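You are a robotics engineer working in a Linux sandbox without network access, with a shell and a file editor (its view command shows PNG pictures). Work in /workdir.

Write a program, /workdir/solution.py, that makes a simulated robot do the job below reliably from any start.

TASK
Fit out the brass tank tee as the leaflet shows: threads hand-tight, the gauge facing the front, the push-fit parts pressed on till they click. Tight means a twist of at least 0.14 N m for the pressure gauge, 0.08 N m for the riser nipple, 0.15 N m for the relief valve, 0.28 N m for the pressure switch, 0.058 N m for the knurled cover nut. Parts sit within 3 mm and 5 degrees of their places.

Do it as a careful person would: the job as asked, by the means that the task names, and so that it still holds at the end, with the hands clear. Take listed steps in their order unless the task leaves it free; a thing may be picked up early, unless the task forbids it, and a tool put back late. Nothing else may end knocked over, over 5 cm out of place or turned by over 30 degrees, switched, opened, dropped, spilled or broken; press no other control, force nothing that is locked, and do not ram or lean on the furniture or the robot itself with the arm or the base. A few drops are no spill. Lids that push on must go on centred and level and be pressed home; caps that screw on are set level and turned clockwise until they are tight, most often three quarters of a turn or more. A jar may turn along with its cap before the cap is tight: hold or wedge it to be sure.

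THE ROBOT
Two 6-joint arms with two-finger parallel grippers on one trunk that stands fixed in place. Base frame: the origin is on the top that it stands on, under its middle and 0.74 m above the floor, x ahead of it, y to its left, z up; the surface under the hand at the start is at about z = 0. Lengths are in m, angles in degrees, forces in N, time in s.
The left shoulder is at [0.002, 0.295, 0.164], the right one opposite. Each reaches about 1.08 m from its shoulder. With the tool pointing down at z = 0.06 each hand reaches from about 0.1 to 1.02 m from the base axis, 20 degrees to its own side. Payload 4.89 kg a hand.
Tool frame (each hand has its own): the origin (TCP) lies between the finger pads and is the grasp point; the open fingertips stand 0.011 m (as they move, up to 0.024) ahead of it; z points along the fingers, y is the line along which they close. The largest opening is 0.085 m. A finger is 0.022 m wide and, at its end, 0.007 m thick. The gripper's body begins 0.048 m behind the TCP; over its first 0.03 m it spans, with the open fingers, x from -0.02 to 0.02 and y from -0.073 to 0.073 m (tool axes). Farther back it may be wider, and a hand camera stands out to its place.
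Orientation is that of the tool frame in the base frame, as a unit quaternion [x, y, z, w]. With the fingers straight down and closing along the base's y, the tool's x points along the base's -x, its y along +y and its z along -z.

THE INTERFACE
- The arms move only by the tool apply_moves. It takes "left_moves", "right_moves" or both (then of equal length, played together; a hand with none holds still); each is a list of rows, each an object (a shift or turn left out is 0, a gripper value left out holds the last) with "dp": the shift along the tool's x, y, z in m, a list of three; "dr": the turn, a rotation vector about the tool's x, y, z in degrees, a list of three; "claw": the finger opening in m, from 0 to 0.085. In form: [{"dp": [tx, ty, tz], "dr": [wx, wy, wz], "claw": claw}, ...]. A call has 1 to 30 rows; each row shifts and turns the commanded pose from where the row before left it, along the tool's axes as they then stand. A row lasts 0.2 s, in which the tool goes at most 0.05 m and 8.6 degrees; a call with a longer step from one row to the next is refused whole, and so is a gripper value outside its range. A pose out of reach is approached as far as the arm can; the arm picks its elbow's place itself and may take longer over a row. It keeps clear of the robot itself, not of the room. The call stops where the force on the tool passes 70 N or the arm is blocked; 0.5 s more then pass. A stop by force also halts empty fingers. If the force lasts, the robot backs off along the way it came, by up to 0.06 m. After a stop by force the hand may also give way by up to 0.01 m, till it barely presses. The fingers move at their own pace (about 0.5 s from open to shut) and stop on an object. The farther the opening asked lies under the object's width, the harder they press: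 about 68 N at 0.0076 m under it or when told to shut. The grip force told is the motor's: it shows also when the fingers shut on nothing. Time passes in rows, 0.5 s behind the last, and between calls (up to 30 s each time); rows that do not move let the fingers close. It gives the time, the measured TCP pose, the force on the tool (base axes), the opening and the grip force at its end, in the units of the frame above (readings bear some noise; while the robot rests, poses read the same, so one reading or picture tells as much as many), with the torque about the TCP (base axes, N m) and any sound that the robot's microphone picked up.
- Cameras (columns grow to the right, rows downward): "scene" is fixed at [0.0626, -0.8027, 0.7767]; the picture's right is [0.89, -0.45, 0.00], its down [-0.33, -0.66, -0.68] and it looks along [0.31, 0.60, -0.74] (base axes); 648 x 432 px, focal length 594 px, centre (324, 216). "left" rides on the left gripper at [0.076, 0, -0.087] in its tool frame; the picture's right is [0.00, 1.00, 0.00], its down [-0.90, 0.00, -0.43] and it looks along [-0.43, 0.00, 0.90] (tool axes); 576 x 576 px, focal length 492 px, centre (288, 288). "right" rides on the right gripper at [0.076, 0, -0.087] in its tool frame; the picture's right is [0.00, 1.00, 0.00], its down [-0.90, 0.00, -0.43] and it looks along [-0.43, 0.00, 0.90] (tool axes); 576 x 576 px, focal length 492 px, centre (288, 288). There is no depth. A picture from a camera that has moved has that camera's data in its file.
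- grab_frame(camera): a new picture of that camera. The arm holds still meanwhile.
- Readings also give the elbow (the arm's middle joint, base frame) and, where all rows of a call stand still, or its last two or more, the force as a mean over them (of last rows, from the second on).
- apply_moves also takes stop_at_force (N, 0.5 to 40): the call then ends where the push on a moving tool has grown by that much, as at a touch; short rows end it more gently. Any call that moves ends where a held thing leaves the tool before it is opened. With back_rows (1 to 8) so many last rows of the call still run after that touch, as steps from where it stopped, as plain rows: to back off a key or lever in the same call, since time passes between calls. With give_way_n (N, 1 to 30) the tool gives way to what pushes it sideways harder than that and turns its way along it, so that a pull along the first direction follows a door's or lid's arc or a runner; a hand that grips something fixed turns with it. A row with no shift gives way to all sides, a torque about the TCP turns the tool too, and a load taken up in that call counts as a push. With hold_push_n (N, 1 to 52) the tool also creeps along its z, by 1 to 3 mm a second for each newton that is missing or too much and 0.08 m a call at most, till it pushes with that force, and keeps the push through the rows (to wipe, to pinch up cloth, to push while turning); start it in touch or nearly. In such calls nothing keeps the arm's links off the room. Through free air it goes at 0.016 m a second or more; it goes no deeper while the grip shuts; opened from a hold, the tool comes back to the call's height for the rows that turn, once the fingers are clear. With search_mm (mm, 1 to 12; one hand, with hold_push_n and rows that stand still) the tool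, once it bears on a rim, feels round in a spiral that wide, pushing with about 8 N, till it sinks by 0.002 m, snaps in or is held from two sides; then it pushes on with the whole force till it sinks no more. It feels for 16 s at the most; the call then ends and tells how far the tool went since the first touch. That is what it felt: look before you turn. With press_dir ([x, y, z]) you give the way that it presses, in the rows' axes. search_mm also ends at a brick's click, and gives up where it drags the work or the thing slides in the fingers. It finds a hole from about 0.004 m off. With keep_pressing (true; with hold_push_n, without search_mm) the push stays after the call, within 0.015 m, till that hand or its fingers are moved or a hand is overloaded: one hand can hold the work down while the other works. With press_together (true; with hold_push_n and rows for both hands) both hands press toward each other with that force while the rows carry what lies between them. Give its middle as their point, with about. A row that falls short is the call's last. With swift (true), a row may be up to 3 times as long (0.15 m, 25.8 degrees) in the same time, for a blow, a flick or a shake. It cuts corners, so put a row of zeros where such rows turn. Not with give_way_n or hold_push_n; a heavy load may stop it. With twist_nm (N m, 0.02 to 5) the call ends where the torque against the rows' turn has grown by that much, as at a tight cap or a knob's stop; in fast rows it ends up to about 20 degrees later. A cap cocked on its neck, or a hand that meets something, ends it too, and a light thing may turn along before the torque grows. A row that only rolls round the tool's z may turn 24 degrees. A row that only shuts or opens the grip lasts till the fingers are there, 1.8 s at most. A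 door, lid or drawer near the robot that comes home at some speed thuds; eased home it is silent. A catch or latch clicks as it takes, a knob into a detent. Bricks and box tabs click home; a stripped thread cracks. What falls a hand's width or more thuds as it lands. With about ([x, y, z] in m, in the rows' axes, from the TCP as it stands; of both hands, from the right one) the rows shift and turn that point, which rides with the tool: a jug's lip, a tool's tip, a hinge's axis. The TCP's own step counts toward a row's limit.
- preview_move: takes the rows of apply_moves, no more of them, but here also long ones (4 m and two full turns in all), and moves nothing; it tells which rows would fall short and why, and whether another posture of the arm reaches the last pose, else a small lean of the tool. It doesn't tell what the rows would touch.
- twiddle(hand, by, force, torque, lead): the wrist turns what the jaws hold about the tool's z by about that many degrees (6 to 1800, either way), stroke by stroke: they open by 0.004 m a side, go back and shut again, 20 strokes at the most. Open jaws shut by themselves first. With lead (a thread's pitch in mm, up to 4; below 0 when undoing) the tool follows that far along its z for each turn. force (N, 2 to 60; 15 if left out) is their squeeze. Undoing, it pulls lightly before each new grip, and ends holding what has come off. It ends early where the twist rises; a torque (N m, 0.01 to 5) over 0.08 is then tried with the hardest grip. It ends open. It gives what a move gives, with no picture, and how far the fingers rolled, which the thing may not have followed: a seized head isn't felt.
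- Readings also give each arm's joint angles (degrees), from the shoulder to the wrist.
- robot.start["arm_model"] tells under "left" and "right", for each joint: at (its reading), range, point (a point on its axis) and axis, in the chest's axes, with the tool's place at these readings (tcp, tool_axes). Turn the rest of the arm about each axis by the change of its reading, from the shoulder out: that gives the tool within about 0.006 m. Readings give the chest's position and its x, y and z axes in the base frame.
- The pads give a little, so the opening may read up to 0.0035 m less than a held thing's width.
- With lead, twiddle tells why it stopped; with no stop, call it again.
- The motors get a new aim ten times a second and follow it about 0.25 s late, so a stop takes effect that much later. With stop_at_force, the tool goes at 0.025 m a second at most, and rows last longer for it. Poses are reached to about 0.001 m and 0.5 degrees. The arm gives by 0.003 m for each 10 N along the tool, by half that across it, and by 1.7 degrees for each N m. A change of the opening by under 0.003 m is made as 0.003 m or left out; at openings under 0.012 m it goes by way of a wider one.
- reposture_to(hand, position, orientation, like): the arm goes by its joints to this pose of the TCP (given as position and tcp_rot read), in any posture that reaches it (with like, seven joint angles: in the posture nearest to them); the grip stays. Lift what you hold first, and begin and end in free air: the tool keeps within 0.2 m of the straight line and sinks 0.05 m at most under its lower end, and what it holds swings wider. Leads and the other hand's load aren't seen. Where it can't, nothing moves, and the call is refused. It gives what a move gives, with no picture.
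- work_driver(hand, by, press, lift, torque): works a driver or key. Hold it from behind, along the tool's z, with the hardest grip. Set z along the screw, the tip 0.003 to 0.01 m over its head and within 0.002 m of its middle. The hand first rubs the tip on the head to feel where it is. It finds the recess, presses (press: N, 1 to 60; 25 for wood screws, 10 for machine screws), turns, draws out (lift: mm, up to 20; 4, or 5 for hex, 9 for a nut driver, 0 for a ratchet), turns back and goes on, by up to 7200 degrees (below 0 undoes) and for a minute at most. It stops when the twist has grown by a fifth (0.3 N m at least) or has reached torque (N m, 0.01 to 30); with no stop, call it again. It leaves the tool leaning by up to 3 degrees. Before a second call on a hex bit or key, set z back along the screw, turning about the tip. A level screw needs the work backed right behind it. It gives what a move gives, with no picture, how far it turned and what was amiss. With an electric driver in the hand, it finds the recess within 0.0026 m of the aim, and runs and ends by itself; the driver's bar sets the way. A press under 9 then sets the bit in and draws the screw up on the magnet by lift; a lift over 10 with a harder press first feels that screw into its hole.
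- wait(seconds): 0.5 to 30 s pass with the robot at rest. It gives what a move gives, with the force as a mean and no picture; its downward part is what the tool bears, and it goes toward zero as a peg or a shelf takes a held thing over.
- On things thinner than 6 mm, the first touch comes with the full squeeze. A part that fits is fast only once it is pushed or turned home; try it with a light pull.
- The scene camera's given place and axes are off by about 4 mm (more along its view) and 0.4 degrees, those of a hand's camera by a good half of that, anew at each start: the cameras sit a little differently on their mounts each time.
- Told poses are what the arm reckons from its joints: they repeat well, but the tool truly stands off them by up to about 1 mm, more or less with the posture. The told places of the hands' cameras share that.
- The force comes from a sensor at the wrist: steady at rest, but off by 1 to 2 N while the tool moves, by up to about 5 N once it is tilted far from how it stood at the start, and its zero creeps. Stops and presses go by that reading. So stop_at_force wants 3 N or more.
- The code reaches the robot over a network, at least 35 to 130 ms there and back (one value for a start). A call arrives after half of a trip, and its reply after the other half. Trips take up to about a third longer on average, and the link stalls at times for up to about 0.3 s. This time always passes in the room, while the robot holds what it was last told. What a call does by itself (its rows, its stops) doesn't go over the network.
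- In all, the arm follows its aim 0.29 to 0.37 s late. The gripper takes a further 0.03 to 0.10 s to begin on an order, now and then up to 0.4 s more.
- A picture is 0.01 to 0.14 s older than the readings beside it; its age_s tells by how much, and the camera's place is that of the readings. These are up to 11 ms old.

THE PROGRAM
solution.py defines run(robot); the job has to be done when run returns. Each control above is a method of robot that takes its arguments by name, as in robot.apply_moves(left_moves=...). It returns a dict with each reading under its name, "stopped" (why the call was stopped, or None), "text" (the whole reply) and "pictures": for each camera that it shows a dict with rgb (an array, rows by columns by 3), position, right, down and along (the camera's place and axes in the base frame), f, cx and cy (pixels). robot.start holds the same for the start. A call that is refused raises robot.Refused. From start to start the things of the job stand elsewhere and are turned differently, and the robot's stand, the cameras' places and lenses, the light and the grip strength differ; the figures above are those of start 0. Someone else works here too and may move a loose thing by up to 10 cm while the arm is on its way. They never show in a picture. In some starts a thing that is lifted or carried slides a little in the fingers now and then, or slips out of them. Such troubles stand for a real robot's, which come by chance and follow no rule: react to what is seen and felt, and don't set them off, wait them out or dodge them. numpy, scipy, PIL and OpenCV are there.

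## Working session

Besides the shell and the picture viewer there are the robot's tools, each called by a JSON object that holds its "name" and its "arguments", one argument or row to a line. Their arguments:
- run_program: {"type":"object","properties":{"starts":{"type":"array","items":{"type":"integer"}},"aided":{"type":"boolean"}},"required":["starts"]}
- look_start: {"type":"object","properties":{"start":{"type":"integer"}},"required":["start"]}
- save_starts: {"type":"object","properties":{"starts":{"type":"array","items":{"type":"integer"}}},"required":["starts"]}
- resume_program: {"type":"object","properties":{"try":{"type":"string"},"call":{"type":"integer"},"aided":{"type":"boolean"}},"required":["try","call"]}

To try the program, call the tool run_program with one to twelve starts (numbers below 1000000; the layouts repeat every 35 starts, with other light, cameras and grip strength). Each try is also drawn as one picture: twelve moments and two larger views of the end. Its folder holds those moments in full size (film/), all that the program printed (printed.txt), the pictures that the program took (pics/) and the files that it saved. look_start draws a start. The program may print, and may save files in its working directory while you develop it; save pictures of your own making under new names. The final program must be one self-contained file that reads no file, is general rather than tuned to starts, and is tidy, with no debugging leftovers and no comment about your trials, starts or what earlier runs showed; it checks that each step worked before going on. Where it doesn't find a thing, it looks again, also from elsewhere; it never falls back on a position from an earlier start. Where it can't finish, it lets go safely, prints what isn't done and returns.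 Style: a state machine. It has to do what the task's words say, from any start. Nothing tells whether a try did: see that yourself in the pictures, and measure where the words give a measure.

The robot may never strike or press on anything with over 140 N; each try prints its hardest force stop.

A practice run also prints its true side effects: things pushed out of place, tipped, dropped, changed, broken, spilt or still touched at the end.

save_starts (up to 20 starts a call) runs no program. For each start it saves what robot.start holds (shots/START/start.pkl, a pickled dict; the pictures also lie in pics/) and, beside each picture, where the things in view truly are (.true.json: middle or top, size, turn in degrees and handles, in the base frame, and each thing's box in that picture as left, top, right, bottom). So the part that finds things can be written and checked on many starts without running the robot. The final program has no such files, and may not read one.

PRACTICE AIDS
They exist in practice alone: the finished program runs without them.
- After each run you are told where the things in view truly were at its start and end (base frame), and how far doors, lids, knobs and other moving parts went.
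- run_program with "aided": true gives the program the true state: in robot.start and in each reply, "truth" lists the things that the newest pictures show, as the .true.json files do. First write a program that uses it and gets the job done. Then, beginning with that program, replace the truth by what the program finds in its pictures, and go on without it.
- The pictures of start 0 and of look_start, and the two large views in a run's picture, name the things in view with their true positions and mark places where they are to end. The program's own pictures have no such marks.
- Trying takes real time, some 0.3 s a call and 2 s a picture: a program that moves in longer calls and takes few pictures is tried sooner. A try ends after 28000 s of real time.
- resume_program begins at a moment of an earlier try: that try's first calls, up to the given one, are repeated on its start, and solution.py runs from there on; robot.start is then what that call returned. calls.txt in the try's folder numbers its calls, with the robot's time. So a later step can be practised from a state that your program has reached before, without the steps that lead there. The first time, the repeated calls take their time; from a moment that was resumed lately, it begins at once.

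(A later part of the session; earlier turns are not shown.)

```bash
cd /workdir; cat src/g_find.py src/f_plan.py
```

```text
# ---------------------------------------------------------------- finding

ANY_WAY, FACING = range(0, 360, 20), range(-30, 31, 10)


def look(cell, points, distance, others, hands=None, yaws=range(0, 360, 30), avoid=()):
    """A picture from a place that shows as many of the points as can be, and not from the places in avoid."""
    target, options = points.mean(0), []
    scales = (1.0, 1.35) if distance < 0.4 else (1.0, 0.8)
    for hand in hands or cell.hands:
        stances = [*product(yaws, (10, -10, -25, 28), scales), *product(yaws, (-70, -50, 28), (1.1, 1.9) if distance < 0.25 else ())]
        turns = [turn(Z, yaw) @ DOWN @ turn(Y, tilt) @ CAMERA_MOUNT for yaw, tilt, _ in stances]
        poses = [shift(*target) @ shift(*-camera[:3, 3]) @ camera @ shift(z=-distance * stance[2]) @ inverse(CAMERA_MOUNT)
                 for camera, stance in zip(turns, stances)]
        joints = hand.arm.solve(np.array(poses))
        for index in np.flatnonzero(hand.room(joints, TRAVEL_GAP, alone=True) >= 0):
            view, (_, tilt, scale) = View(hand, joints[index]), stances[index]
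            shown = view.shows(points, others, 0.002).mean()
            effort = np.abs(joints[index] - hand.joints) @ [1, 0.5, 0.5, 0.3, 0.3, 0.2] + 300 * np.linalg.norm(target - hand.arm.foot)
            stale = sum(np.linalg.norm(view.eye - eye) < 0.5 * distance for eye in avoid)
            if shown > 0:
                options.append((shown - effort / 1500 - abs(tilt) / 300 - 0.4 * abs(scale - 1) - 0.4 * stale, view, joints[index]))
    options.sort(key=lambda option: -option[0])
    for _, view, joints in islice((option for option in options if option[1].hand.can_pan(option[2])), 8):
        with suppress(Setback):
            view.hand.travel(view.told @ inverse(CAMERA_MOUNT), sight=np.linspace(view.eye, target, 12))
            return Picture(view.hand)
    return None


def on_bench(cell, points):
    tee = cell.things['tee'].pose
    flat = points[:, :2] if tee is None else apply(inverse(tee), points)[:, :2]
    low, high = ((0.0, -0.7), (0.75, 0.7)) if tee is None else BENCH
    return ((flat > low) & (flat < high)).all(1)


def sweep(cell, near, distance, album):
    """The album's pictures, then new ones till all the bench that can be seen has been, outward from near."""
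    unseen = np.array(list(product(np.arange(-0.1, 0.71, 0.03), np.arange(-0.9, 0.9, 0.03), [0.012])))
    unseen = unseen[on_bench(cell, unseen) & (cell.scenery().distances(unseen)[1:].min(0) > 0.008)]
    for index in range(len(album) + 30):
        if index >= len(album):
            if not len(unseen):
                return
            apart = np.linalg.norm(unseen[:, None] - unseen, axis=2)
            worth = np.exp(-(apart / (0.4 * distance)) ** 2).sum(1) ** 0.5 / (0.3 + np.linalg.norm(unseen - near, axis=1))
            apart = apart[worth.argmax()]
            picture = look(cell, unseen[apart < 0.45 * distance], distance, cell.scenery())
            unseen = unseen[apart > (0.04 if picture else 0.1)]
            if picture is None:
                continue
            album.append(picture)
        picture = album[min(index, len(album) - 1)]
        yield picture
        near_enough = np.linalg.norm(unseen - picture.eye, axis=1) < 1.35 * distance
        unseen = unseen[~(near_enough & picture.shows(unseen, cell.scenery(), 0.012))]


def around(shape, pose):
    return [shift(*step) @ pose for step in NEIGHBOURS[::3] * min(shape.size / 25, 0.015)]


def locate(cell, thing, rests, yaws=ANY_WAY, shape=None, album=None, distances=(0.52, 0.33), likely=()):
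    """Find a thing: likely places and pictures of the bench give hints, and close looks at each hint decide. Returns whether it was found."""
    shape, others, refuted = shape or thing.shape, cell.scenery(thing), []
    near = thing.fell if thing.fell is not None else thing.pose[:3, 3] if thing.pose is not None else 0.35 * X
    sides, likely = 1 if thing.fell is None else 3, [pose for pose in (*likely, thing.pose) if pose is not None]
    for hand in cell.hands:
        if hand.opening < 0.08 and hand.room(hand.joints, CLOSE_GAP, 0.085)[0] > 0:
            hand.grip(0.085)

    def seen(picture, *hints):
        rough = guesses(shape, rests, yaws, picture, others, lambda points: on_bench(cell, points))
        return sightings(shape, [*hints, *rough], picture, others)

    def hints():
        yield from ((SURE, pose) for pose in likely)
        for distance, pictures in zip(distances, ([] if album is None else album, [])):
            for picture in sweep(cell, near, distance, pictures):
                yield from seen(picture)

    for likeness, pose in hints():
        centre, pictures, pool = apply(pose, shape.middle), [], []
        if likeness < HINT or sum(np.linalg.norm(centre - spot) < 0.015 for spot in refuted) >= 1 + (likeness > SURE):
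            continue
        if len(refuted) >= 20:
            break
        refuted.append(centre)
        for _ in range(sides + 2):
            points = apply(pose, shape.skin(shape.size / 7)[0])
            close = look(cell, points[points[:, 2] > 0.004], np.clip(1.15 * shape.size, 0.22, 0.6), others, avoid=[p.eye for p in pictures])
            if close is None and likeness > SURE and thing.pose is None:
                thing.pose = pose
                raise Setback(f'the {thing.name} cannot be seen from close by')
            found = seen(close, *likely, *around(shape, pose)) if close else []
            leeway = max(0.015, shape.size / 4 * (sides > 1))
            here = [sighting for sighting in found if np.linalg.norm(apply(sighting[1] - pose, shape.middle)) < leeway]
            if sides > 1 and here and close.support(shape, here[0][1], others) > CLEAR:
                found = here
            elif not found or found[0][0] < HINT:
                break
            elif not here or here[0] is not found[0]:
                likeness, pose = found[0]
                pictures, pool = [], []
                continue
            pictures.append(close)
            pool += [pose for _, pose in found[:5]]
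            likeness, pose = (agreed(shape, pool, pictures[-sides:], others) or found if sides > 1 else found)[0]
            if likeness > (SURE if sides == 1 else AGREED) and len(pictures) >= sides:
                thing.pose, thing.sure, thing.seen = pose, True, close
                return True
    return False


def calibrate(hand):
    """Learn how a hand's camera sits from pictures of the tee taken all round it. Returns the tee's pose."""
    cell, tee = hand.cell, hand.cell.things['tee']
    others, pictures = cell.scenery(tee), []
    points = apply(tee.pose @ shift(y=-0.04 * hand.arm.side, z=0.078), 0.02 * RING[::8] * [1, 4, 0])
    for yaw, distance in zip((0, 90, 180, 270), (0.21, 0.34, 0.21, 0.24)):
        pictures.append(look(cell, points, distance, others, [hand], (yaw, yaw - 20, yaw + 20)))
    pictures, pose = [picture for picture in pictures if picture], tee.pose
    if len(pictures) >= 3:
        for slack in (0.006, 0.002):
            pose = fit(tee.shape, pose, pictures, others, UPRIGHT, slack, calibrate=True)
        if np.median([picture.support(tee.shape, pose, others) for picture in pictures]) > SURE:
            return pose
    hand.mount = np.eye(4)
    raise Setback(f'the {hand.name} camera could not be checked on the tee')


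def survey(cell, album):
    """Find the tee, the leaflet and the racks, calibrate the cameras, and then place the racks' parts exactly."""
    things, level = cell.things, [np.eye(4)]
    loaded = {name: Shape(SHAPES[name].solids + [solid for part, slot in slots.items() for solid in SHAPES[part].placed(slot)], colour)
              for name, (colour, slots) in RACKS.items()}

    def stock(name):
        for part, slot in RACKS[name][1].items():
            things[part].pose, things[part].sure = things[name].pose @ slot, True

    for name in ('tee', 'leaflet', *RACKS):
        if not things[name].sure and not locate(cell, things[name], level, FACING, loaded.get(name), album):
            raise Setback(f'the {name} was not found')
        if name in RACKS:
            stock(name)
    poses = [calibrate(hand) for hand in cell.hands]
    things['tee'].pose = poses[0] @ nudge(deviation(*poses) / 2)
    for name, (_, slots) in RACKS.items():
        rack, others = things[name], cell.scenery(things[name], *map(things.get, slots))
        fits = [fit(loaded[name], shift(*step) @ rack.pose, [rack.seen], others, UPRIGHT, 0.004) for step in 0.005 * NEIGHBOURS[::3]]
        rack.pose = fits[np.argmax([rack.seen.support(loaded[name], pose, others) for pose in fits])]
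        stock(name)


def usual_rests(cell, thing):
    """How a part may be found: standing, or lying if it is apt to; once it has fallen, any way up and on any flat top."""
    if thing.fell is None:
        return thing.shape.rests[:6 if thing.shape.sided else 1]
    tops = {round(solid.pose[2, 3] + solid.half[2], 4) for solid in cell.scenery(thing).solids[len(ROOM):]
            if solid.sharp and solid.half[:2].min() > 0.025 and solid.pose[2, 2] > 0.99}
    return [shift(z=top) @ rest for top in {0, *tops} for rest in thing.shape.rests]


def propped_rests(cell, thing):
    """How a fallen part may be found where it leans on something."""
    return [thing.shape.resting(up) for up in unit(NEIGHBOURS[1:] + cell.dice.normal(0, 0.1, (26, 3)))]


def track(cell, thing, hand):
    """Check in a new picture that a thing is still where it was, and better its pose. Returns the picture."""
    picture, others, shape = Picture(hand), cell.scenery(thing), thing.shape
    spread = UPRIGHT if abs(thing.pose[2, 2]) > 0.99 else TIPPED
    pose = refit(shape, thing.pose, picture, others, spread, 0.006)
    if picture.likeness(shape, pose, others) < SURE:
        fits = [fit(shape, start, [picture], others, spread, 0.002) for start in around(shape, thing.pose)]
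        pose = max(pose, *fits, key=lambda fitted: picture.likeness(shape, fitted, others) + 0.5 * picture.support(shape, fitted, others)
                   - 15 * np.linalg.norm(apply(fitted - thing.pose, shape.middle)))
    if not picture.confirms(shape, pose, others):
        thing.sure = False
        raise Setback(f'the {thing.name} is no longer where it was')
    thing.pose = fit_label(shape, pose, picture, others) if shape.labelled and pose[2, 2] > 0.99 else pose
    return picture


# ---------------------------------------------------------------- choosing grips and places

ROOMY, SNUG = 0.018, 0.008  # how much wider than a part the fingers open, as a rule and in a tight spot
LAST_BIT = shift(z=0.003)  # a part that is set down may settle by this much, where the fingertips meet the bench first


@dataclass
class Plan:
    """Which hand takes a part how, and where to: its seat if final, else a free spot. With no width, shut fingers shove it."""
    hand: Hand
    grip: np.ndarray
    width: float
    goal: np.ndarray
    final: bool
    opening: float = 0.0  # of the fingers on their way to it


def grasp(height, yaw, lean=0.0, back=0.0):
    """A tool pose in a part's frame: aimed at its axis at a height, leaning about the closing line."""
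    return shift(z=height) @ turn(Z, yaw) @ turn(Y, lean) @ DOWN @ shift(z=-back)


def opened(width, margin=ROOMY):
    return width and min(0.085, width + margin)


def enfolds(shape, handle, grip):
    """Whether the open fingers pass round a part, and meet it nowhere but at the handle as they shut."""
    apart = np.array([abs(solid.pose[2, 3] - handle.height) > np.abs(solid.pose[2, :3]) @ solid.half > 0.0005 for solid in shape.solids])
    wide, shut = (shape.distances(apply(tool, balls[:, :3])) - balls[:, 3]
                  for tool, balls in ((grip, gripper_balls(opened(handle.width))), (shift(z=-0.004) @ grip, gripper_balls(handle.width + 0.004))))
    knuckles = shape.distances(apply(shift(z=-0.002) @ grip, knuckle_line(handle.width))).min()
    return wide.min() > 0.001 and (bool(handle.corner) or (shut[apart] > 0).all()) and knuckles > 0.006


def clear_approach(hand, pose, width, thing, margin=ROOMY):
    """Whether the open hand can come along its fingers to pose, shut to a width there and leave upward."""
    poses = np.array([pose, pose @ shift(z=-0.03), shift(z=0.05) @ pose, pose @ shift(z=-APPROACH), shift(z=APPROACH) @ pose])
    joints = hand.arm.solve(poses)
    if np.isnan(joints).any() or np.ptp(joints, axis=0).max() > 60:
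        return False
    return (all(hand.room(rows, CLOSE_GAP, opening, None, [thing], alone=True).min() >= 0
                for rows, opening in ((joints, opened(width, margin)), (joints[0], width))) and hand.can_pan(joints[0]))


def way_in(hand, grip, width, thing):
    """The opening with which a hand gets round a part as it stands; 0 if it does not."""
    return next((opened(width, margin) for margin in (ROOMY, SNUG) if clear_approach(hand, thing.pose @ grip, width, thing, margin)), 0)


def strain(hand, poses):
    """How awkward poses are for an arm: folded, stretched, leaning, rolled near its limit, or close to the other's column."""
    joints = hand.arm.solve(poses).T
    crowding = np.maximum(0, 0.4 - np.linalg.norm(poses[:, :2, 3] - 0.2 * poses[:, :2, 2] - hand.other.arm.foot[:2], axis=1))
    return ((joints[2] - 105) / 35) ** 2 + (joints[5] / 140) ** 4 + (joints[4] / 40) ** 2 + 20 * crowding


def fitting_plans(cell, step, seat):
    """Grips from above that serve both to pick the upright part and to fit it, best first."""
    thing, handle, found = cell.things[step.part], step.handles[0], []
    for lean in range(-30, 31, 10) if thing.pose[2, 2] > 0.97 else ():
        yaws = np.array(step.jaws or np.arange(0, 360, 15) - heading(thing.pose))
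        back = step.hold - handle.height + 0.008 * abs(np.sin(np.radians(lean)))
        grips = np.array([grasp(handle.height, yaw, lean, back) for yaw in yaws])
        for hand in cell.hands if lean == 0 or enfolds(thing.shape, handle, grips[0]) else ():
            spare = hand.room(hand.arm.solve(shift(z=0.012) @ thing.pose @ grips), 0, opened(step.width, SNUG), None, [thing], alone=True)
            for spin in range(0, 360, step.repeat or 45):
                goal = seat @ turn(Z, spin)
                costs = strain(hand, thing.pose @ grips) + 2 * strain(hand, goal @ grips) + abs(lean) / 3 - 200 * np.minimum(spare, 0.017)
                costs += 5 * (step.joint == 'thread') * (hand.arm.solve(goal @ grips)[:, 5] > 140)
                costs += 4 * thing.shape.sided * (np.abs(wrap(yaws)) > 80)  # its side is then hidden from the camera
                found += [(costs[k], Plan(hand, grips[k], step.width, goal, True), yaws[k]) for k in np.flatnonzero((spare > 0) & (costs < 99))]
    for _, plan, yaw in sorted(found, key=lambda option: option[0]):
        over, plan.opening = shift(z=0.012) @ plan.goal, way_in(plan.hand, plan.grip, step.width, thing)
        if plan.opening and all(clear_approach(plan.hand, over @ grip, step.width, thing) for grip in (plan.grip, grasp(step.hold, yaw))):
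            yield plan


def free_spots(cell, thing):
    """Bare places on the bench that an arm reaches with ease, first those that are roomy, near and far from its edges."""
    spots = apply(cell.things['tee'].pose, list(product(np.arange(-0.2, 0.31, 0.05), np.arange(-0.55, 0.56, 0.05), [0.0])))
    space = cell.obstacles(thing).distances(spots + 0.03 * Z)[1:].min(0)
    radius = np.min([np.linalg.norm(spots - hand.arm.foot * [1, 1, 0], axis=1) for hand in cell.hands], axis=0)
    inland = np.abs(apply(inverse(cell.things['tee'].pose), spots)[:, None, :2] - BENCH).min((1, 2))
    worth = np.minimum(space, 0.14) + 0.3 * np.minimum(inland, 0.27) - 0.1 * np.linalg.norm(spots - thing.pose[:3, 3], axis=1)
    worth -= 0.1 * sum(np.linalg.norm(spots - spot, axis=1) < 0.12 for spot in cell.bad_spots)
    return [spots[k] for k in np.argsort(-worth) if space[k] > 0.085 and 0.3 < radius[k] < 0.6]


def bench_grips(shape, step, rest, next_rest):
    """Grips that point down and clear both the bench and the part in two of its rests: (grip, width), best first."""
    up, found = np.array([rest[2], (LAST_BIT @ next_rest)[2]]), []
    x, y, z, _ = up[int(abs(up[0, 2]) > 0.9)]
    level = np.degrees(np.arctan2(y, x)) + np.array([0, 180]) if abs(z) < 0.9 else range(0, 360, 20)
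    asides = (0, -0.006, 0.006) if shape.size < 0.06 else (0,)  # a small part can be taken with the edge of the pads
    for rank, handle in enumerate(step.handles):
        balls = np.r_[gripper_balls(opened(handle.width)), gripper_balls(handle.width)]
        for yaw, lean, aside in product(level if handle.jaws in ((), DODECAGON) else handle.jaws, range(-180, 180, 10), asides):
            slopes = up[:, :3] @ handle.grip(yaw, lean)[:3, 1:3]
            if slopes[:, 1].max() > -0.4 or np.abs(slopes[:, 0]).max() > 0.6:
                continue
            for back in np.arange(0.002, 0.027, 0.001):
                grip = handle.grip(yaw, lean, back, aside)
                over_bench = apply(grip, balls[:, :3]) @ up[:, :3].T + up[:, 3] - balls[:, 3:]
                if over_bench.min() > CLOSE_GAP + 0.0003 and enfolds(shape, handle, grip):
                    found.append((np.arccos(-slopes[:, 1].clip(-1)) ** 2 @ [2, 1] + 0.3 * rank + 20 * back + 200 * abs(aside), grip, handle.width))
                    break
    return [option[1:] for option in sorted(found, key=lambda option: option[0])]


def moving_plans(cell, step):
    """Grips that bring a part to a free spot: upright if that can be, else on the way to upright, else as it lies."""
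    thing, spots = cell.things[step.part], free_spots(cell, cell.things[step.part])[:30]
    upright, *others = sorted(thing.shape.rests, key=lambda rest: -rest[2, 2])
    direct = bench_grips(thing.shape, step, thing.pose, upright)
    halfway = [rest for rest in others if not direct and bench_grips(thing.shape, step, rest, upright)]
    for rest in [upright, *halfway, shift(*-thing.pose[:2, 3]) @ thing.pose]:
        centred = shift(*-apply(rest, thing.shape.middle)[:2]) @ rest
        places = np.array([shift(*spot) @ turn(Z, spin) @ centred for spot in spots for spin in range(0, 360, 30)]).reshape(-1, 4, 4)
        # A part that is left lying has to be within reach of the grip that stands it up.
        sequels = [] if rest is upright else [grip for grip, _ in bench_grips(thing.shape, step, rest, upright)[:2]]
        picks = [(rank / 8 + strain(hand, np.array([thing.pose @ grip]))[0], hand, grip, width)
                 for rank, (grip, width) in enumerate(bench_grips(thing.shape, step, thing.pose, rest)) for hand in cell.hands]
        for _, hand, grip, width in sorted((pick for pick in picks if pick[0] < 99), key=lambda pick: pick[0]):
            opening = way_in(hand, grip, width, thing)
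            if not opening:
                continue
            costs = strain(hand, places @ grip) + np.arange(len(places)) / 120 + cell.dice.random(len(places))
            costs += 3 * np.linalg.norm((places - thing.pose)[:, :3, 3], axis=1)
            for place in places[np.argsort(costs)[:min(60, np.isfinite(costs).sum())]]:
                onward = (clear_approach(either, place @ sequel, width, thing) for either, sequel in product(cell.hands, sequels))
                if clear_approach(hand, LAST_BIT @ place @ grip, width, thing) and (not sequels or any(onward)):
                    yield Plan(hand, grip, width, place, False, opening)
                    break


def shove_starts(cell, skin, way):
    """A random choice of poses for the shut fingers close behind a part, from which to push it one way, and their costs."""
    middle, (bottom, top) = skin.mean(0) * [1, 1, 0], np.percentile(skin[:, 2], (0, 100))
    across = np.cross(Z, way) * np.ptp(skin @ np.cross(Z, way))
    swept = np.concatenate([gripper_balls(0) - [0, 0, back, 0] for back in (0, 0.02, 0.04)])
    starts, costs = [], []
    for yaw, lean, cant, up, aside in cell.dice.uniform((0, -45, -25, 0.2, -0.35), (360, 45, 25, 0.65, 0.35), (240, 5)):
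        tool = grasp(bottom + up * (top - bottom), yaw, lean) @ turn(X, cant) @ shift(z=-fingertip(0))
        centres = apply(tool, swept[:, :3])
        ahead = (centres @ way + swept[:, 3])[centres[:, 2] - swept[:, 3] < top].max()
        if ahead < 0.02:
            starts.append(shift(*middle + aside * across - (((middle - skin) @ way).max() + ahead + 0.003) * way) @ tool)
            costs.append(200 * ahead + 20 * abs(aside) + 4 * up - 5 * tool[2, 2] ** 2)
    return np.array(starts), np.array(costs)


def shoving_plans(cell, step):
    """Strokes that slide a part out of a tight spot, to where it has more room and is easier to reach."""
    thing, found = cell.things[step.part], []
    others, skin, grips = cell.obstacles(thing), thing.skin, bench_grips(thing.shape, step, thing.pose, thing.pose)
    for way in RING[::2] * [1, 1, 0]:
        strokes = []
        for length in (0.05, 0.1, 0.15):
            space = [others.distances(skin + 0.002 * Z + share * way)[1:].min() for share in np.linspace(0, length, 10)]
            stroke, end = shift(*length * way), skin.mean(0) * [1, 1, 0] + length * way
            if min(space) >= min(space[0] - 0.001, 0.005) and on_bench(cell, end[None] + 0.05 * way)[0]:
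                unease = np.nanmin([30, *(strain(hand, shift(*end)[None] @ grasp(0.04, 0))[0] for hand in cell.hands)])
                unease += 8 * (not any(clear_approach(hand, stroke @ thing.pose @ grip, width, thing, SNUG)
                                       for hand, (grip, width) in product(cell.hands, grips[::len(grips) // 7 + 1])))
                unease += 4 * sum(np.linalg.norm((end - spot)[:2]) < 0.04 for spot in cell.bad_spots)
                strokes.append((2 * unease + 20 * length - 200 * min(space[-1], 0.05), stroke))
        if strokes:
            starts, costs = shove_starts(cell, skin, way)
            for hand in cell.hands:
                clear = np.flatnonzero(hand.room(hand.arm.solve(starts), CLOSE_GAP, 0, None, [thing], alone=True) >= 0)
                totals = costs + strain(hand, starts)
                found += [(totals[k] + cost, hand, starts[k], stroke) for k in clear for cost, stroke in strokes]
    for _, hand, start, stroke in sorted(found, key=itemgetter(0)):
        if all(clear_approach(hand, pose, 0, thing) for pose in (start, *between(start, stroke @ start, 0.025, 1))):
            yield Plan(hand, inverse(thing.pose) @ start, 0, stroke @ thing.pose, False)
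```

```bash
cd /workdir; cat src/a_geom.py src/b_parts.py src/c_arm.py
```

```text
"""Fit out the brass tank tee as its leaflet shows.

The hand cameras find things by fitting models of the kit to colours and edges. The arms move on ways that are
checked against what has been found. Job, at the end of the file, is the state machine: it finds, picks, carries,
fits and checks one part after the other, and recovers from whatever goes wrong on the way.
"""
from collections import Counter
from contextlib import suppress
from dataclasses import dataclass
from functools import cache, cached_property, lru_cache
from itertools import chain, islice, product
from operator import itemgetter

import cv2
import numpy as np
from scipy.spatial import ConvexHull, KDTree
from scipy.spatial.transform import Rotation


# ---------------------------------------------------------------- poses and solids

X, Y, Z = np.eye(3)
DOWN = np.diag([-1.0, 1.0, -1.0, 1.0])
CUBE = np.array(list(product((-1, 1), repeat=3)))
NEIGHBOURS = np.array(list(product((0, -1, 1), repeat=3)))
BEARINGS = np.array([(np.sqrt(1 - z * z) * np.cos(2.4 * k), np.sqrt(1 - z * z) * np.sin(2.4 * k), z) for k, z in enumerate(np.linspace(-1, 1, 200))])
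RING = np.array([(np.cos(a), np.sin(a), end) for a in np.radians(range(0, 360, 15)) for end in (-1, 1)])


class Setback(Exception):
    """A step did not work; the state machine decides what to try next."""


def shift(x=0.0, y=0.0, z=0.0):
    pose = np.eye(4)
    pose[:3, 3] = x, y, z
    return pose


def turn(axis, degrees):
    pose = np.eye(4)
    pose[:3, :3] = cv2.Rodrigues(np.radians(degrees) * np.asarray(axis, float))[0]
    return pose


def inverse(pose):
    return np.linalg.inv(pose)


def apply(pose, points):
    return np.asarray(points) @ pose[:3, :3].T + pose[:3, 3]


def unit(vectors):
    return vectors / np.maximum(np.linalg.norm(vectors, axis=-1, keepdims=True), 1e-12)


def rotation_vector(pose):
    return Rotation.from_matrix(pose[:3, :3]).as_rotvec(degrees=True)


def nudge(step):
    """A shift by step[:3] and a turn by step[3:] degrees."""
    return shift(*step[:3]) @ turn(step[3:], 1)


def deviation(pose, other):
    """The step that takes one pose to the other, in the axes of the first."""
    way = inverse(pose) @ other
    return np.r_[way[:3, 3], rotation_vector(way)]


def heading(pose):
    """Turn of a pose about the vertical, in degrees."""
    return np.degrees(np.arctan2(-pose[0, 1], pose[1, 1]))


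def wrap(degrees, period=360.0):
    return (degrees + period / 2) % period - period / 2


def between(start, end, stride, sweep):
    """Poses along the straight way from start (left out) to end."""
    way, spin = end[:3, 3] - start[:3, 3], rotation_vector(inverse(start) @ end)
    count = max(1, int(np.ceil(max(np.linalg.norm(way) / stride, np.linalg.norm(spin) / sweep))))
    return np.array([shift(*way * k) @ start @ turn(spin, k) for k in np.arange(1, count + 1) / count])


@dataclass(frozen=True)
class Solid:
    """A box, or a cylinder about its own z. Only sharp solids give edges to fit."""
    colour: str
    round: bool
    pose: np.ndarray
    half: np.ndarray
    sharp: bool = True


def block(colour, xs, ys, zs, sharp=True):
    """A box from its spans in mm; a single number is a centred length."""
    spans = np.array([s if isinstance(s, tuple) else (-s / 2, s / 2) for s in (xs, ys, zs)]) / 1000
    return Solid(colour, False, shift(*spans.mean(1)), np.ptp(spans, axis=1) / 2, sharp)


def drum(colour, width, span, axis='z', at=(0, 0, 0), sharp=True):
    """A cylinder from its diameter and its span along an axis, in mm."""
    lying = {'x': turn(Y, 90), 'y': turn(X, -90), 'z': np.eye(4)}[axis]
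    pose = shift(*np.divide(at, 1000)) @ lying @ shift(z=sum(span) / 2000)
    return Solid(colour, True, pose, np.array([width, width, span[1] - span[0]]) / 2000, sharp)


class Shape:
    """Solids in one frame, with distance and line-of-sight queries.

    It is looked for by its colour. A sided shape is a round body with something at its side;
    a labelled one has a line of writing on its top that runs along its y.
    """

    def __init__(self, solids, colour=None, sided=False, labelled=False):
        self.solids = list(solids)
        self.colour, self.sided, self.labelled = colour or self.solids[0].colour, sided, labelled
        self.inward = np.array([inverse(s.pose) for s in self.solids])
        self.half = np.array([s.half for s in self.solids])
        self.round = np.array([s.round for s in self.solids])
        self.plain = self.round.all() and np.allclose(self.inward[:, :2, 2:], 0)

    def placed(self, pose):
        return [Solid(s.colour, s.round, pose @ s.pose, s.half, s.sharp) for s in self.solids]

    def local(self, points):
        return points @ self.inward[:, :3, :3].transpose(0, 2, 1) + self.inward[:, None, :3, 3]

    def distances(self, points):
        """Signed distance from every solid (rows) to every point (columns)."""
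        local = np.abs(self.local(points))
        local[self.round, :, :2] = np.linalg.norm(local[self.round, :, :2], axis=2, keepdims=True) * [1, 0]
        beyond = local - self.half[:, None]
        return np.linalg.norm(np.maximum(beyond, 0), axis=2) + np.minimum(beyond.max(2), 0)

    def hits(self, eye, rays, shrink=0.0):
        """Where each ray enters each solid, in ray lengths; inf where it misses."""
        start = self.local(eye[None])
        way = rays @ self.inward[:, :3, :3].transpose(0, 2, 1) + 1e-12
        half = np.maximum(self.half - shrink, 1e-6)[:, None]
        enter, leave = (-np.sign(way) * half - start) / way, (np.sign(way) * half - start) / way
        start, way, radius = start[self.round, :, :2], way[self.round, :, :2], half[self.round, :, 0]
        a, b, c = (way ** 2).sum(2), (start * way).sum(2), (start ** 2).sum(2) - radius ** 2
        square = b * b - a * c
        root = np.where(square > 0, np.sqrt(np.abs(square)), -1.0)
        enter[self.round, :, 0], leave[self.round, :, 0] = (-b - root) / a, (-b + root) / a
        enter, leave = enter.max(2), leave.min(2)
        return np.where((enter < leave) & (leave > 0), enter, np.inf)

    def in_sight(self, eye, points, shrink=0.0004):
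        return self.hits(eye, points - eye, shrink).min(0) > 1

    def outline(self, eye, spacing):
        """Points and directions along the edges and silhouettes that are in sight from eye."""
        points, ways = [], []
        for solid, seen_from in zip(self.solids, self.local(eye[None])[:, 0]):
            if not solid.sharp:
                continue
            half = solid.half
            if solid.round:
                angle = np.linspace(0, 2 * np.pi, max(12, int(2 * np.pi * half[0] / spacing)), endpoint=False)
                rim = np.c_[np.cos(angle), np.sin(angle), 0 * angle]
                pieces = [(rim * half + end * half * Z, np.cross(Z, rim)) for end in (-1, 1)]
                spread = np.arccos(min(1.0, half[0] / max(np.hypot(*seen_from[:2]), 1e-9)))
                flanks = np.arctan2(seen_from[1], seen_from[0]) + np.array([-spread, spread])
                lines = [(np.cos(a) * X + np.sin(a) * Y, 2) for a in flanks]
            else:
                pieces = []
                lines = [(np.roll([0, a, b], k), k) for k in range(3) for a, b in product((-1, 1), repeat=2)]
            for middle, k in lines:
                count = int(2 * half[k] / spacing)
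                spots = (2 * np.arange(count)[:, None] + 1 - count) / max(count, 1) * np.eye(3)[k]
                pieces.append(((middle + spots) * half, np.tile(np.eye(3)[k], (count, 1))))
            points += [apply(solid.pose, p) for p, _ in pieces]
            ways += [w @ solid.pose[:3, :3].T for _, w in pieces]
        points, ways = np.concatenate(points), np.concatenate(ways)
        seen = self.in_sight(eye, points)
        return points[seen], ways[seen]

    @cache
    def skin(self, spacing):
        """Points all over the outer surface, with their normals and the index of their solid."""
        points, normals, owners = [], [], []
        for index, solid in enumerate(self.solids):
            ticks = [np.linspace(-1, 1, 2 * max(1, round(2 * h / spacing)) + 1)[1::2] for h in solid.half]
            for k, end in product(range(3), (-1.0, 1.0)):
                face = np.array(list(product(*ticks[:k], [end], *ticks[k + 1:])))
                normal = np.tile(end * np.eye(3)[k], (len(face), 1))
                if solid.round and k < 2:
                    normal = unit(face * [1, 1, 0])
                    face = normal + face * Z
                keep = (np.hypot(*face[:, :2].T) < 1.001) | (not solid.round)
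                points.append(apply(solid.pose, face[keep] * solid.half))
                normals.append(normal[keep] @ solid.pose[:3, :3].T)
                owners += [index] * keep.sum()
        points, normals = np.concatenate(points), np.concatenate(normals)
        outer = self.distances(points + 0.0002 * normals).min(0) > 0
        return points[outer], normals[outer], np.array(owners)[outer]

    @cached_property
    def middle(self):
        return self.skin(self.size / 20)[0].mean(0)

    @cached_property
    def size(self):
        return np.linalg.norm(np.ptp(self.corners, axis=0))

    @cached_property
    def corners(self):
        return np.concatenate([apply(s.pose, s.half * (RING if s.round else CUBE)) for s in self.solids])

    @cached_property
    def rests(self):
        """The poses in which it can stand or lie on a flat top at the origin, upright first."""
        planes = ConvexHull(self.corners).equations
        heights = -planes @ np.r_[self.middle, 1]
        feet = self.middle + heights[:, None] * planes[:, :3]
        steady = (feet @ planes[:, :3].T + planes[:, 3]).max(1) < 0.0002
        rests = [np.eye(4)]
        for up in -planes[steady][np.argsort(heights[steady]), :3]:
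            if all(abs(up[2] - rest[2, 2]) > 0.2 if self.plain else up @ rest[2, :3] < 0.9 for rest in rests):
                rests.append(self.resting(up))
        return rests

    def resting(self, up):
        """The pose in which it touches a flat top at the origin, with one of its directions pointing up."""
        slant, bearing = np.degrees([np.arccos(np.clip(up[2], -1, 1)), np.arctan2(up[1], up[0])])
        return shift(z=-(self.corners @ up).min()) @ turn(Y, -slant) @ turn(Z, -bearing)

    @cached_property
    def looks(self):
        """For each colour: points of the surface, their normals, and how fully they show from each of the BEARINGS."""
        points, normals, owners = self.skin(self.size / 12)
        colours = np.array([solid.colour for solid in self.solids])[owners]
        eyes = self.middle + 4 * self.size * BEARINGS
        shown = np.maximum(BEARINGS @ normals.T, 0) * [self.in_sight(eye, points) for eye in eyes]
        return {str(c): (points[colours == c], normals[colours == c], shown[:, colours == c]) for c in np.unique(colours)}


# ---------------------------------------------------------------- what the kit looks like (mm)

def lathe(axis, at, start, *sections):
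    """Drums end to end from start; each section is (colour, diameter, where it ends)."""
    starts = [start] + [end for _, _, end in sections]
    return [drum(colour, width, (begin, end), axis, at) for begin, (colour, width, end) in zip(starts, sections)]


def screws(top, *places):
    return [drum('grey', 7.3, (top - 1, top + 0.5), at=(x, y, 0)) for x, y in places]


def port(y, bore, boss):
    return lathe('z', (0, y, 0), 55, ('brass', boss, 79.7), ('dark', bore, 79.8))


def clamp(y):
    return [drum('grey', 38.6, (y - 9.7, y + 9.7), 'y', (0, 0, 47.3)), block('grey', 64.5, (y - 9.7, y + 9.7), (46, 53.2))]


SHAPES = {
    'tee': Shape([
        block('wood', 90, 382, (0, 15.3)), *screws(15.3, *product((-30, 30), (-175.8, 175.8))),
        drum('brass', 32.6, (-170, 170), 'y', (0, 0, 49.8)), *clamp(82.9), *clamp(-85.9),
        drum('brass', 44, (160, 180), 'y', (0, 0, 49), sharp=False), drum('brass', 38, (-180, -160), 'y', (0, 0, 49), sharp=False),
        *port(125, 15.8, 23.6), *port(40, 15.8, 23.6), *port(-45, 23.4, 31.2), drum('brass', 29, (55, 77), at=(0, -125, 0), sharp=False),
        *lathe('z', (0, -125, 0), 77, ('copper', 22, 107), ('shade', 19.5, 107.1))], 'brass'),
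    'left rack': Shape([block('wood', 250, 70, (0, 37.5)), *screws(37.5, (-116, 26), (116, -26))]),
    'right rack': Shape([block('wood', 220, 90, (0, 37.5)), *screws(37.5, (-101, 36), (101, -36))]),
    'leaflet': Shape([
        *Shape([block('grey', (0, 1), 421, (0, 316)), block('grey', (1, 8), 415, (6, 312), sharp=False)]).placed(shift(-0.0955) @ turn(Y, 29)),
        block('grey', (-20, 96), 400, (0, 130), sharp=False)]),
    'gauge': Shape([
        *lathe('x', (0, 0, 48.9), -16.1, ('dial', 49.5, -16), ('dark', 55, -9.2), ('grey', 53.7, 7.2), ('grey', 49.3, 11.5)),
        drum('brass', 15, (9, 23), sharp=False), drum('brass', 13, (0, 9))], 'grey'),
    'nipple': Shape(lathe('z', (0, 0, 0), 0, ('brass', 13.2, 101.3), ('shade', 8.1, 101.4))),
    'relief': Shape([
        drum('brass', 21, (0, 9)), drum('brass', 29, (9, 22.4), sharp=False),
        *lathe('z', (0, 0, 0), 22.4, ('brass', 26.6, 52.7), ('brass', 26.3, 73.6), ('red', 22.4, 75.5)),
        *lathe('x', (0, 0, 36.8), -21.4, ('shade', 16.5, -21.3), ('brass', 22.7, 0))], sided=True, labelled=True),
    'switch': Shape([
        block('grey', 56.5, 84.2, (16.4, 25.7)), block('dark', 44.9, 73.6, (25.7, 41.1)), block('grey', 30, 49.9, (41.1, 49.4)),
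        *lathe('z', (0, 0, 0), -0.1, ('shade', 13.8, 0), ('grey', 23.5, 16.4)),
        *lathe('z', (0, 0, 0), 49.4, ('dark', 15.5, 68.9), ('grey', 16, 71.9), ('grey', 4.9, 87.4))]),
    'cover': Shape([block('drab', 56, 86, (0, 52)), drum('shade', 7, (51.6, 52.1)), block('drab', 48, 78, (-0.1, 0.4))]),
    'nut': Shape(lathe('z', (0, 0, 0), 0, ('brass', 15.5, 13.6), ('brass', 11.7, 16))),
    'valve': Shape([
        *lathe('z', (0, 0, 0), -0.1, ('shade', 24.5, 0), ('grey', 30.9, 5), ('brass', 34.8, 27.2), ('brass', 34.8, 54.8), ('brass', 34.8, 77),
               ('blue', 30.9, 82), ('shade', 24.5, 82.1)),
        drum('brass', 12, (-29.4, 0), 'x', (0, 0, 41)), block('red', (-33.5, -29.4), 45.5, (35.5, 46.5))], 'brass', sided=True),
    'pipe': Shape(lathe('z', (0, 0, 0), 0, ('blue', 21.9, 109.5), ('shade', 16.9, 109.6))),
    'cap': Shape(lathe('z', (0, 0, 0), 0, ('grey', 31.2, 4.5), ('brass', 34.6, 26.7), ('brass', 30.7, 29.4), ('brass', 27.8, 30.8)), 'brass'),
}
# For each rack: the colour that gives it away, and where the feet of its parts stand in it.
RACKS = {
    'left rack': ('red', {'gauge': shift(-0.08, 0, 0.029), 'nipple': shift(0, 0, 0.006), 'relief': shift(0.08, 0, 0.029)}),
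    'right rack': ('blue', {'switch': shift(-0.0502, 0, 0.02), 'pipe': shift(0.0645, 0, 0.006)}),
}
BENCH = np.array([(-0.35, -0.68), (0.49, 0.68)])  # its corners, from the tee


@dataclass(frozen=True)
class Handle:
    """A place where a part can be gripped."""
    height: float     # over its foot
    width: float      # between the pads
    jaws: tuple = ()  # headings of the tool that meet its flats; empty where it is round
    corner: tuple = ()  # for a grip from foot to top: where it lies in x and y

    def grip(self, yaw, lean, back=0.0, aside=0.0):
        frame = shift(*self.corner, self.height) @ turn(Y, 90) if self.corner else shift(z=self.height)
        return frame @ grasp(0, yaw, lean, back) @ shift(x=aside)


@dataclass(frozen=True)
class Step:
    """How one part is held and fitted. Its frame stands at its foot, turned as it is to end."""
    part: str
    title: str
    joint: str          # 'thread', 'push' or 'slip'
    base: str           # what it goes onto
    seat: tuple         # its foot when home, in the frame of the base
    repeat: int         # the turn after which it looks the same; 0 for any
    hold: float         # height of the TCP over its foot while it is fitted
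    handles: tuple      # the first is the one it is fitted by
    twist: float = 0.0  # the torque to turn it to, well over the least that counts as tight
    pitch: float = 0.0  # how far its thread draws it down in a turn
    turns: int = 3      # from the start of its thread till it is tight

    @property
    def width(self):
        return self.handles[0].width

    @property
    def jaws(self):
        return self.handles[0].jaws


FLATS, EDGES, HEXAGON, DODECAGON = (90, 270), (0, 180), tuple(range(0, 360, 60)), tuple(range(15, 360, 30))
STEPS = [
    Step('gauge', 'pressure gauge', 'thread', 'tee', (0, 0.125, 0.072), 360, 0.061,
         (Handle(0.052, 0.0228, FLATS), Handle(0.049, 0.054, EDGES)), 0.32, 0.0014),
    Step('nipple', 'riser nipple', 'thread', 'tee', (0, 0.04, 0.072), 0, 0.088,
         tuple(Handle(height, 0.0133) for height in (0.075, 0.03, 0.092, 0.01)), 0.17, 0.0014),
    Step('relief', 'relief valve', 'thread', 'tee', (0, -0.045, 0.072), 360, 0.079,
         (Handle(0.063, 0.0248, HEXAGON), Handle(0.063, 0.028, FLATS), Handle(0.0378, 0.0755, FLATS, (0, 0))), 0.33, 0.0018),
    Step('switch', 'pressure switch', 'thread', 'tee', (0, 0.04, 0.164), 180, 0.05,
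         (Handle(0.033, 0.046, FLATS), Handle(0.04, 0.046, FLATS), Handle(0.04, 0.074, EDGES), Handle(0.061, 0.0155),
          Handle(0.021, 0.0565, FLATS)), 0.48, 0.0014),
    Step('cover', 'switch cover', 'slip', 'switch', (0, 0, 0.028), 180, 0.045, (Handle(0.03, 0.056, FLATS), Handle(0.05, 0.056, FLATS), Handle(0.06, 0.056, FLATS),
          *(Handle(0.026, 0.052, FLATS, corner) for corner in product((-0.018, 0.018), (-0.033, 0.033))))),
    Step('nut', 'knurled cover nut', 'thread', 'switch', (0, 0, 0.08), 0, 0.028, (Handle(0.008, 0.0153), Handle(0.008, 0.016, FLATS, (0, 0))), 0.12, 0.0009, 6),
    Step('valve', 'ball valve', 'push', 'tee', (0, -0.125, 0.083), 360, 0.076,
         (Handle(0.066, 0.034, DODECAGON), Handle(0.017, 0.034, DODECAGON))),
    Step('pipe', 'blue pipe', 'push', 'valve', (0, 0, 0.057), 0, 0.098, tuple(Handle(height, 0.022) for height in (0.085, 0.03, 0.1, 0.01))),
    Step('cap', 'end cap', 'push', 'pipe', (0, 0, 0.085), 0, 0.027, (Handle(0.016, 0.034), Handle(0.0154, 0.0308, FLATS, (0, 0)))),
]


# ---------------------------------------------------------------- the arms

CAMERA_MOUNT = np.array([[0, -0.9023, -0.4312, 0.076], [1, 0, 0, 0], [0, -0.4312, 0.9023, -0.087], [0, 0, 0, 1]])
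JOINT_RANGE = np.array([[-165, -90, 8, -60, -75, -171], [165, 105, 159, 265, 75, 171]])


def fingertip(opening):
    """How far the fingertips stand ahead of the TCP."""
    return 0.024 - 0.013 * (opening / 0.085) ** 2.6


def gripper_balls(opening):
    """Balls (x, y, z, radius) that fill the gripper and its camera, in the tool frame."""
    tip, side = fingertip(opening), opening / 2
    finger = [(x, side + 0.0038, tip - z, 0.0042) for x in (-0.007, 0.007) for z in (0.004, 0.012)]
    finger += [(x, side + 0.006, tip - 0.001, 0.0012) for x in (-0.01, 0.01)]
    finger += [(x, side + 0.007, tip - z, 0.0075) for x in (-0.005, 0.005) for z in (0.021, 0.033)]
    finger += [(0, side + 0.012, tip - 0.046, 0.014), (0, side / 2 + 0.034, -0.046, 0.016), (0, side / 2 + 0.034, -0.07, 0.02)]
    body = [(0, 0, -0.074, 0.028), (0, 0, -0.1, 0.042), (0, 0, -0.135, 0.042), (0.05, 0, -0.12, 0.022), (0.082, 0, -0.103, 0.028)]
    return np.array(finger + [(x, -y, z, r) for x, y, z, r in finger] + body)


def knuckle_line(opening):
    """Points along the inner links of the fingers, which close in ahead of the pads on what reaches deep between them."""
    link = np.linspace((0, 0.0132, -0.077), (0, opening / 2 + 0.0075, fingertip(opening) - 0.0445), 12)
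    return np.concatenate([link * [1, side, 1] + x * X for side in (-1, 1) for x in (-0.014, 0, 0.014)])


class Arm:
    """Closed-form kinematics in the elbow-up posture.

    The joints are pan, shoulder, elbow, wrist pitch, sideways lean and roll, in degrees.
    """

    # Per link: radius and number of balls; column, shoulder, upper arm, elbow, forearm, three wrist links.
    LINKS = [(0.066, 4), (0.062, 4), (0.052, 8), (0.06, 4), (0.042, 10), (0.044, 5), (0.044, 4), (0.044, 5)]

    def __init__(self, model, chest):
        point, axis = np.array(model['point']), np.array(model['axis'])
        self.foot = point[0] + chest
        self.side = axis[0, 2]
        across = (point - point[0]) @ axis[1]
        flat = point - np.outer(across, axis[1])
        self.shoulder_offset, self.elbow_offset, self.wrist_offset = across[[1, 3, 5]]
        self.upper, self.fore = np.linalg.norm(flat[3] - flat[1]), np.linalg.norm(flat[4] - flat[3])
        self.wrist = abs((point[6] - point[5]) @ axis[5])
        self.tool = abs((model['tcp'] - point[5]) @ axis[6])
        self.radii = np.concatenate([[radius] * count for radius, count in self.LINKS])
        self.link = np.repeat(np.arange(len(self.LINKS)), [count for _, count in self.LINKS])

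    def joints(self, reading):
        pan, shoulder, _, elbow, pitch, lean, roll = reading
        return np.array([self.side * pan, shoulder, elbow, pitch, self.side * (90 - lean), self.side * roll])

    def reading(self, joints):
        pan, shoulder, elbow, pitch, lean, roll = joints
        return np.array([self.side * pan, shoulder, 0, elbow, pitch, 90 - self.side * lean, self.side * roll])

    def reach(self, joints):
        """How far the wrist stands out ahead of the column; near zero the pan is ill-defined."""
        return np.sin(np.radians(np.cumsum(joints[..., 1:4] * [1, 1, -1] + [0, 0, 90], axis=-1))) @ [self.upper, self.fore, self.wrist]

    def forward(self, joints):
        """Tool poses and the centres of the links' balls for rows of joints."""
        pan, shoulder, elbow, pitch, lean, roll = np.radians(np.atleast_2d(joints)).T[:, :, None]
        out, across = np.cos(pan) * X + np.sin(pan) * Y, np.cos(pan) * Y - np.sin(pan) * X

        def along(angle):
            return np.sin(angle) * out + np.cos(angle) * Z

        bend = self.foot + self.upper * along(shoulder)
        knuckle = bend + self.fore * along(shoulder + elbow)
        ahead = along(shoulder + elbow - pitch + np.pi / 2)
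        z = np.cos(lean) * along(shoulder + elbow - pitch + np.pi) + np.sin(lean) * across
        x = -np.cos(roll) * ahead - np.sin(roll) * np.cross(z, ahead)
        outer, inner, hand = (across * d for d in (self.shoulder_offset, self.elbow_offset, self.wrist_offset))
        centre = knuckle + hand + self.wrist * ahead
        poses = np.tile(np.eye(4), (len(x), 1, 1))
        poses[:, :3] = np.stack([x, np.cross(z, x), z, centre + self.tool * z], axis=2)
        foot = self.foot + 0 * out
        ends = [(foot - 0.12 * Z, foot + 0.045 * Z), (foot + 0.3 * outer, foot + 1.14 * outer),
                ((7 * foot + bend) / 8 + outer, bend + outer), (bend + 0.2 * outer, bend + 1.1 * outer), (bend + inner, knuckle + inner),
                (knuckle - 0.1 * hand, knuckle + hand), (knuckle + hand - 0.015 * ahead, centre + 0.01 * ahead),
                (centre - 0.02 * z, centre + 0.09 * z)]
        return poses, np.concatenate([np.linspace(a, b, n, axis=1) for (a, b), (_, n) in zip(ends, self.LINKS)], axis=1)

    def solve(self, poses):
        """Joints for each pose; NaN where it is out of reach."""
        poses = np.reshape(poses, (-1, 4, 4))
        x, z = poses[:, :3, 0], poses[:, :3, 2]
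        centre = poses[:, :3, 3] - self.tool * z - self.foot
        with np.errstate(invalid='ignore'):
            pan = np.arctan2(centre[:, 1], centre[:, 0]) - np.arcsin(self.wrist_offset / np.hypot(*centre[:, :2].T))
            out, across = np.c_[np.cos(pan), np.sin(pan), 0 * pan], np.c_[-np.sin(pan), np.cos(pan), 0 * pan]
            ahead = unit(np.cross(z, across))
            knuckle = centre - self.wrist * ahead
            reach, height = (knuckle * out).sum(1), knuckle[:, 2]
            elbow = np.arccos((reach ** 2 + height ** 2 - self.upper ** 2 - self.fore ** 2) / (2 * self.upper * self.fore))
        shoulder = np.arctan2(reach, height) - np.arctan2(self.fore * np.sin(elbow), self.upper + self.fore * np.cos(elbow))
        pitch = shoulder + elbow + np.arctan2(ahead[:, 2], (ahead * out).sum(1))
        lean = np.arcsin(np.clip((z * across).sum(1), -1, 1))
        roll = np.arctan2(-(x * np.cross(z, ahead)).sum(1), -(x * ahead).sum(1))
        joints = np.degrees(np.c_[pan, shoulder, elbow, pitch, lean, roll])
        joints[:, 0] = wrap(joints[:, 0])
        joints[~((joints >= JOINT_RANGE[0]) & (joints <= JOINT_RANGE[1])).all(1)] = np.nan
        return joints
```

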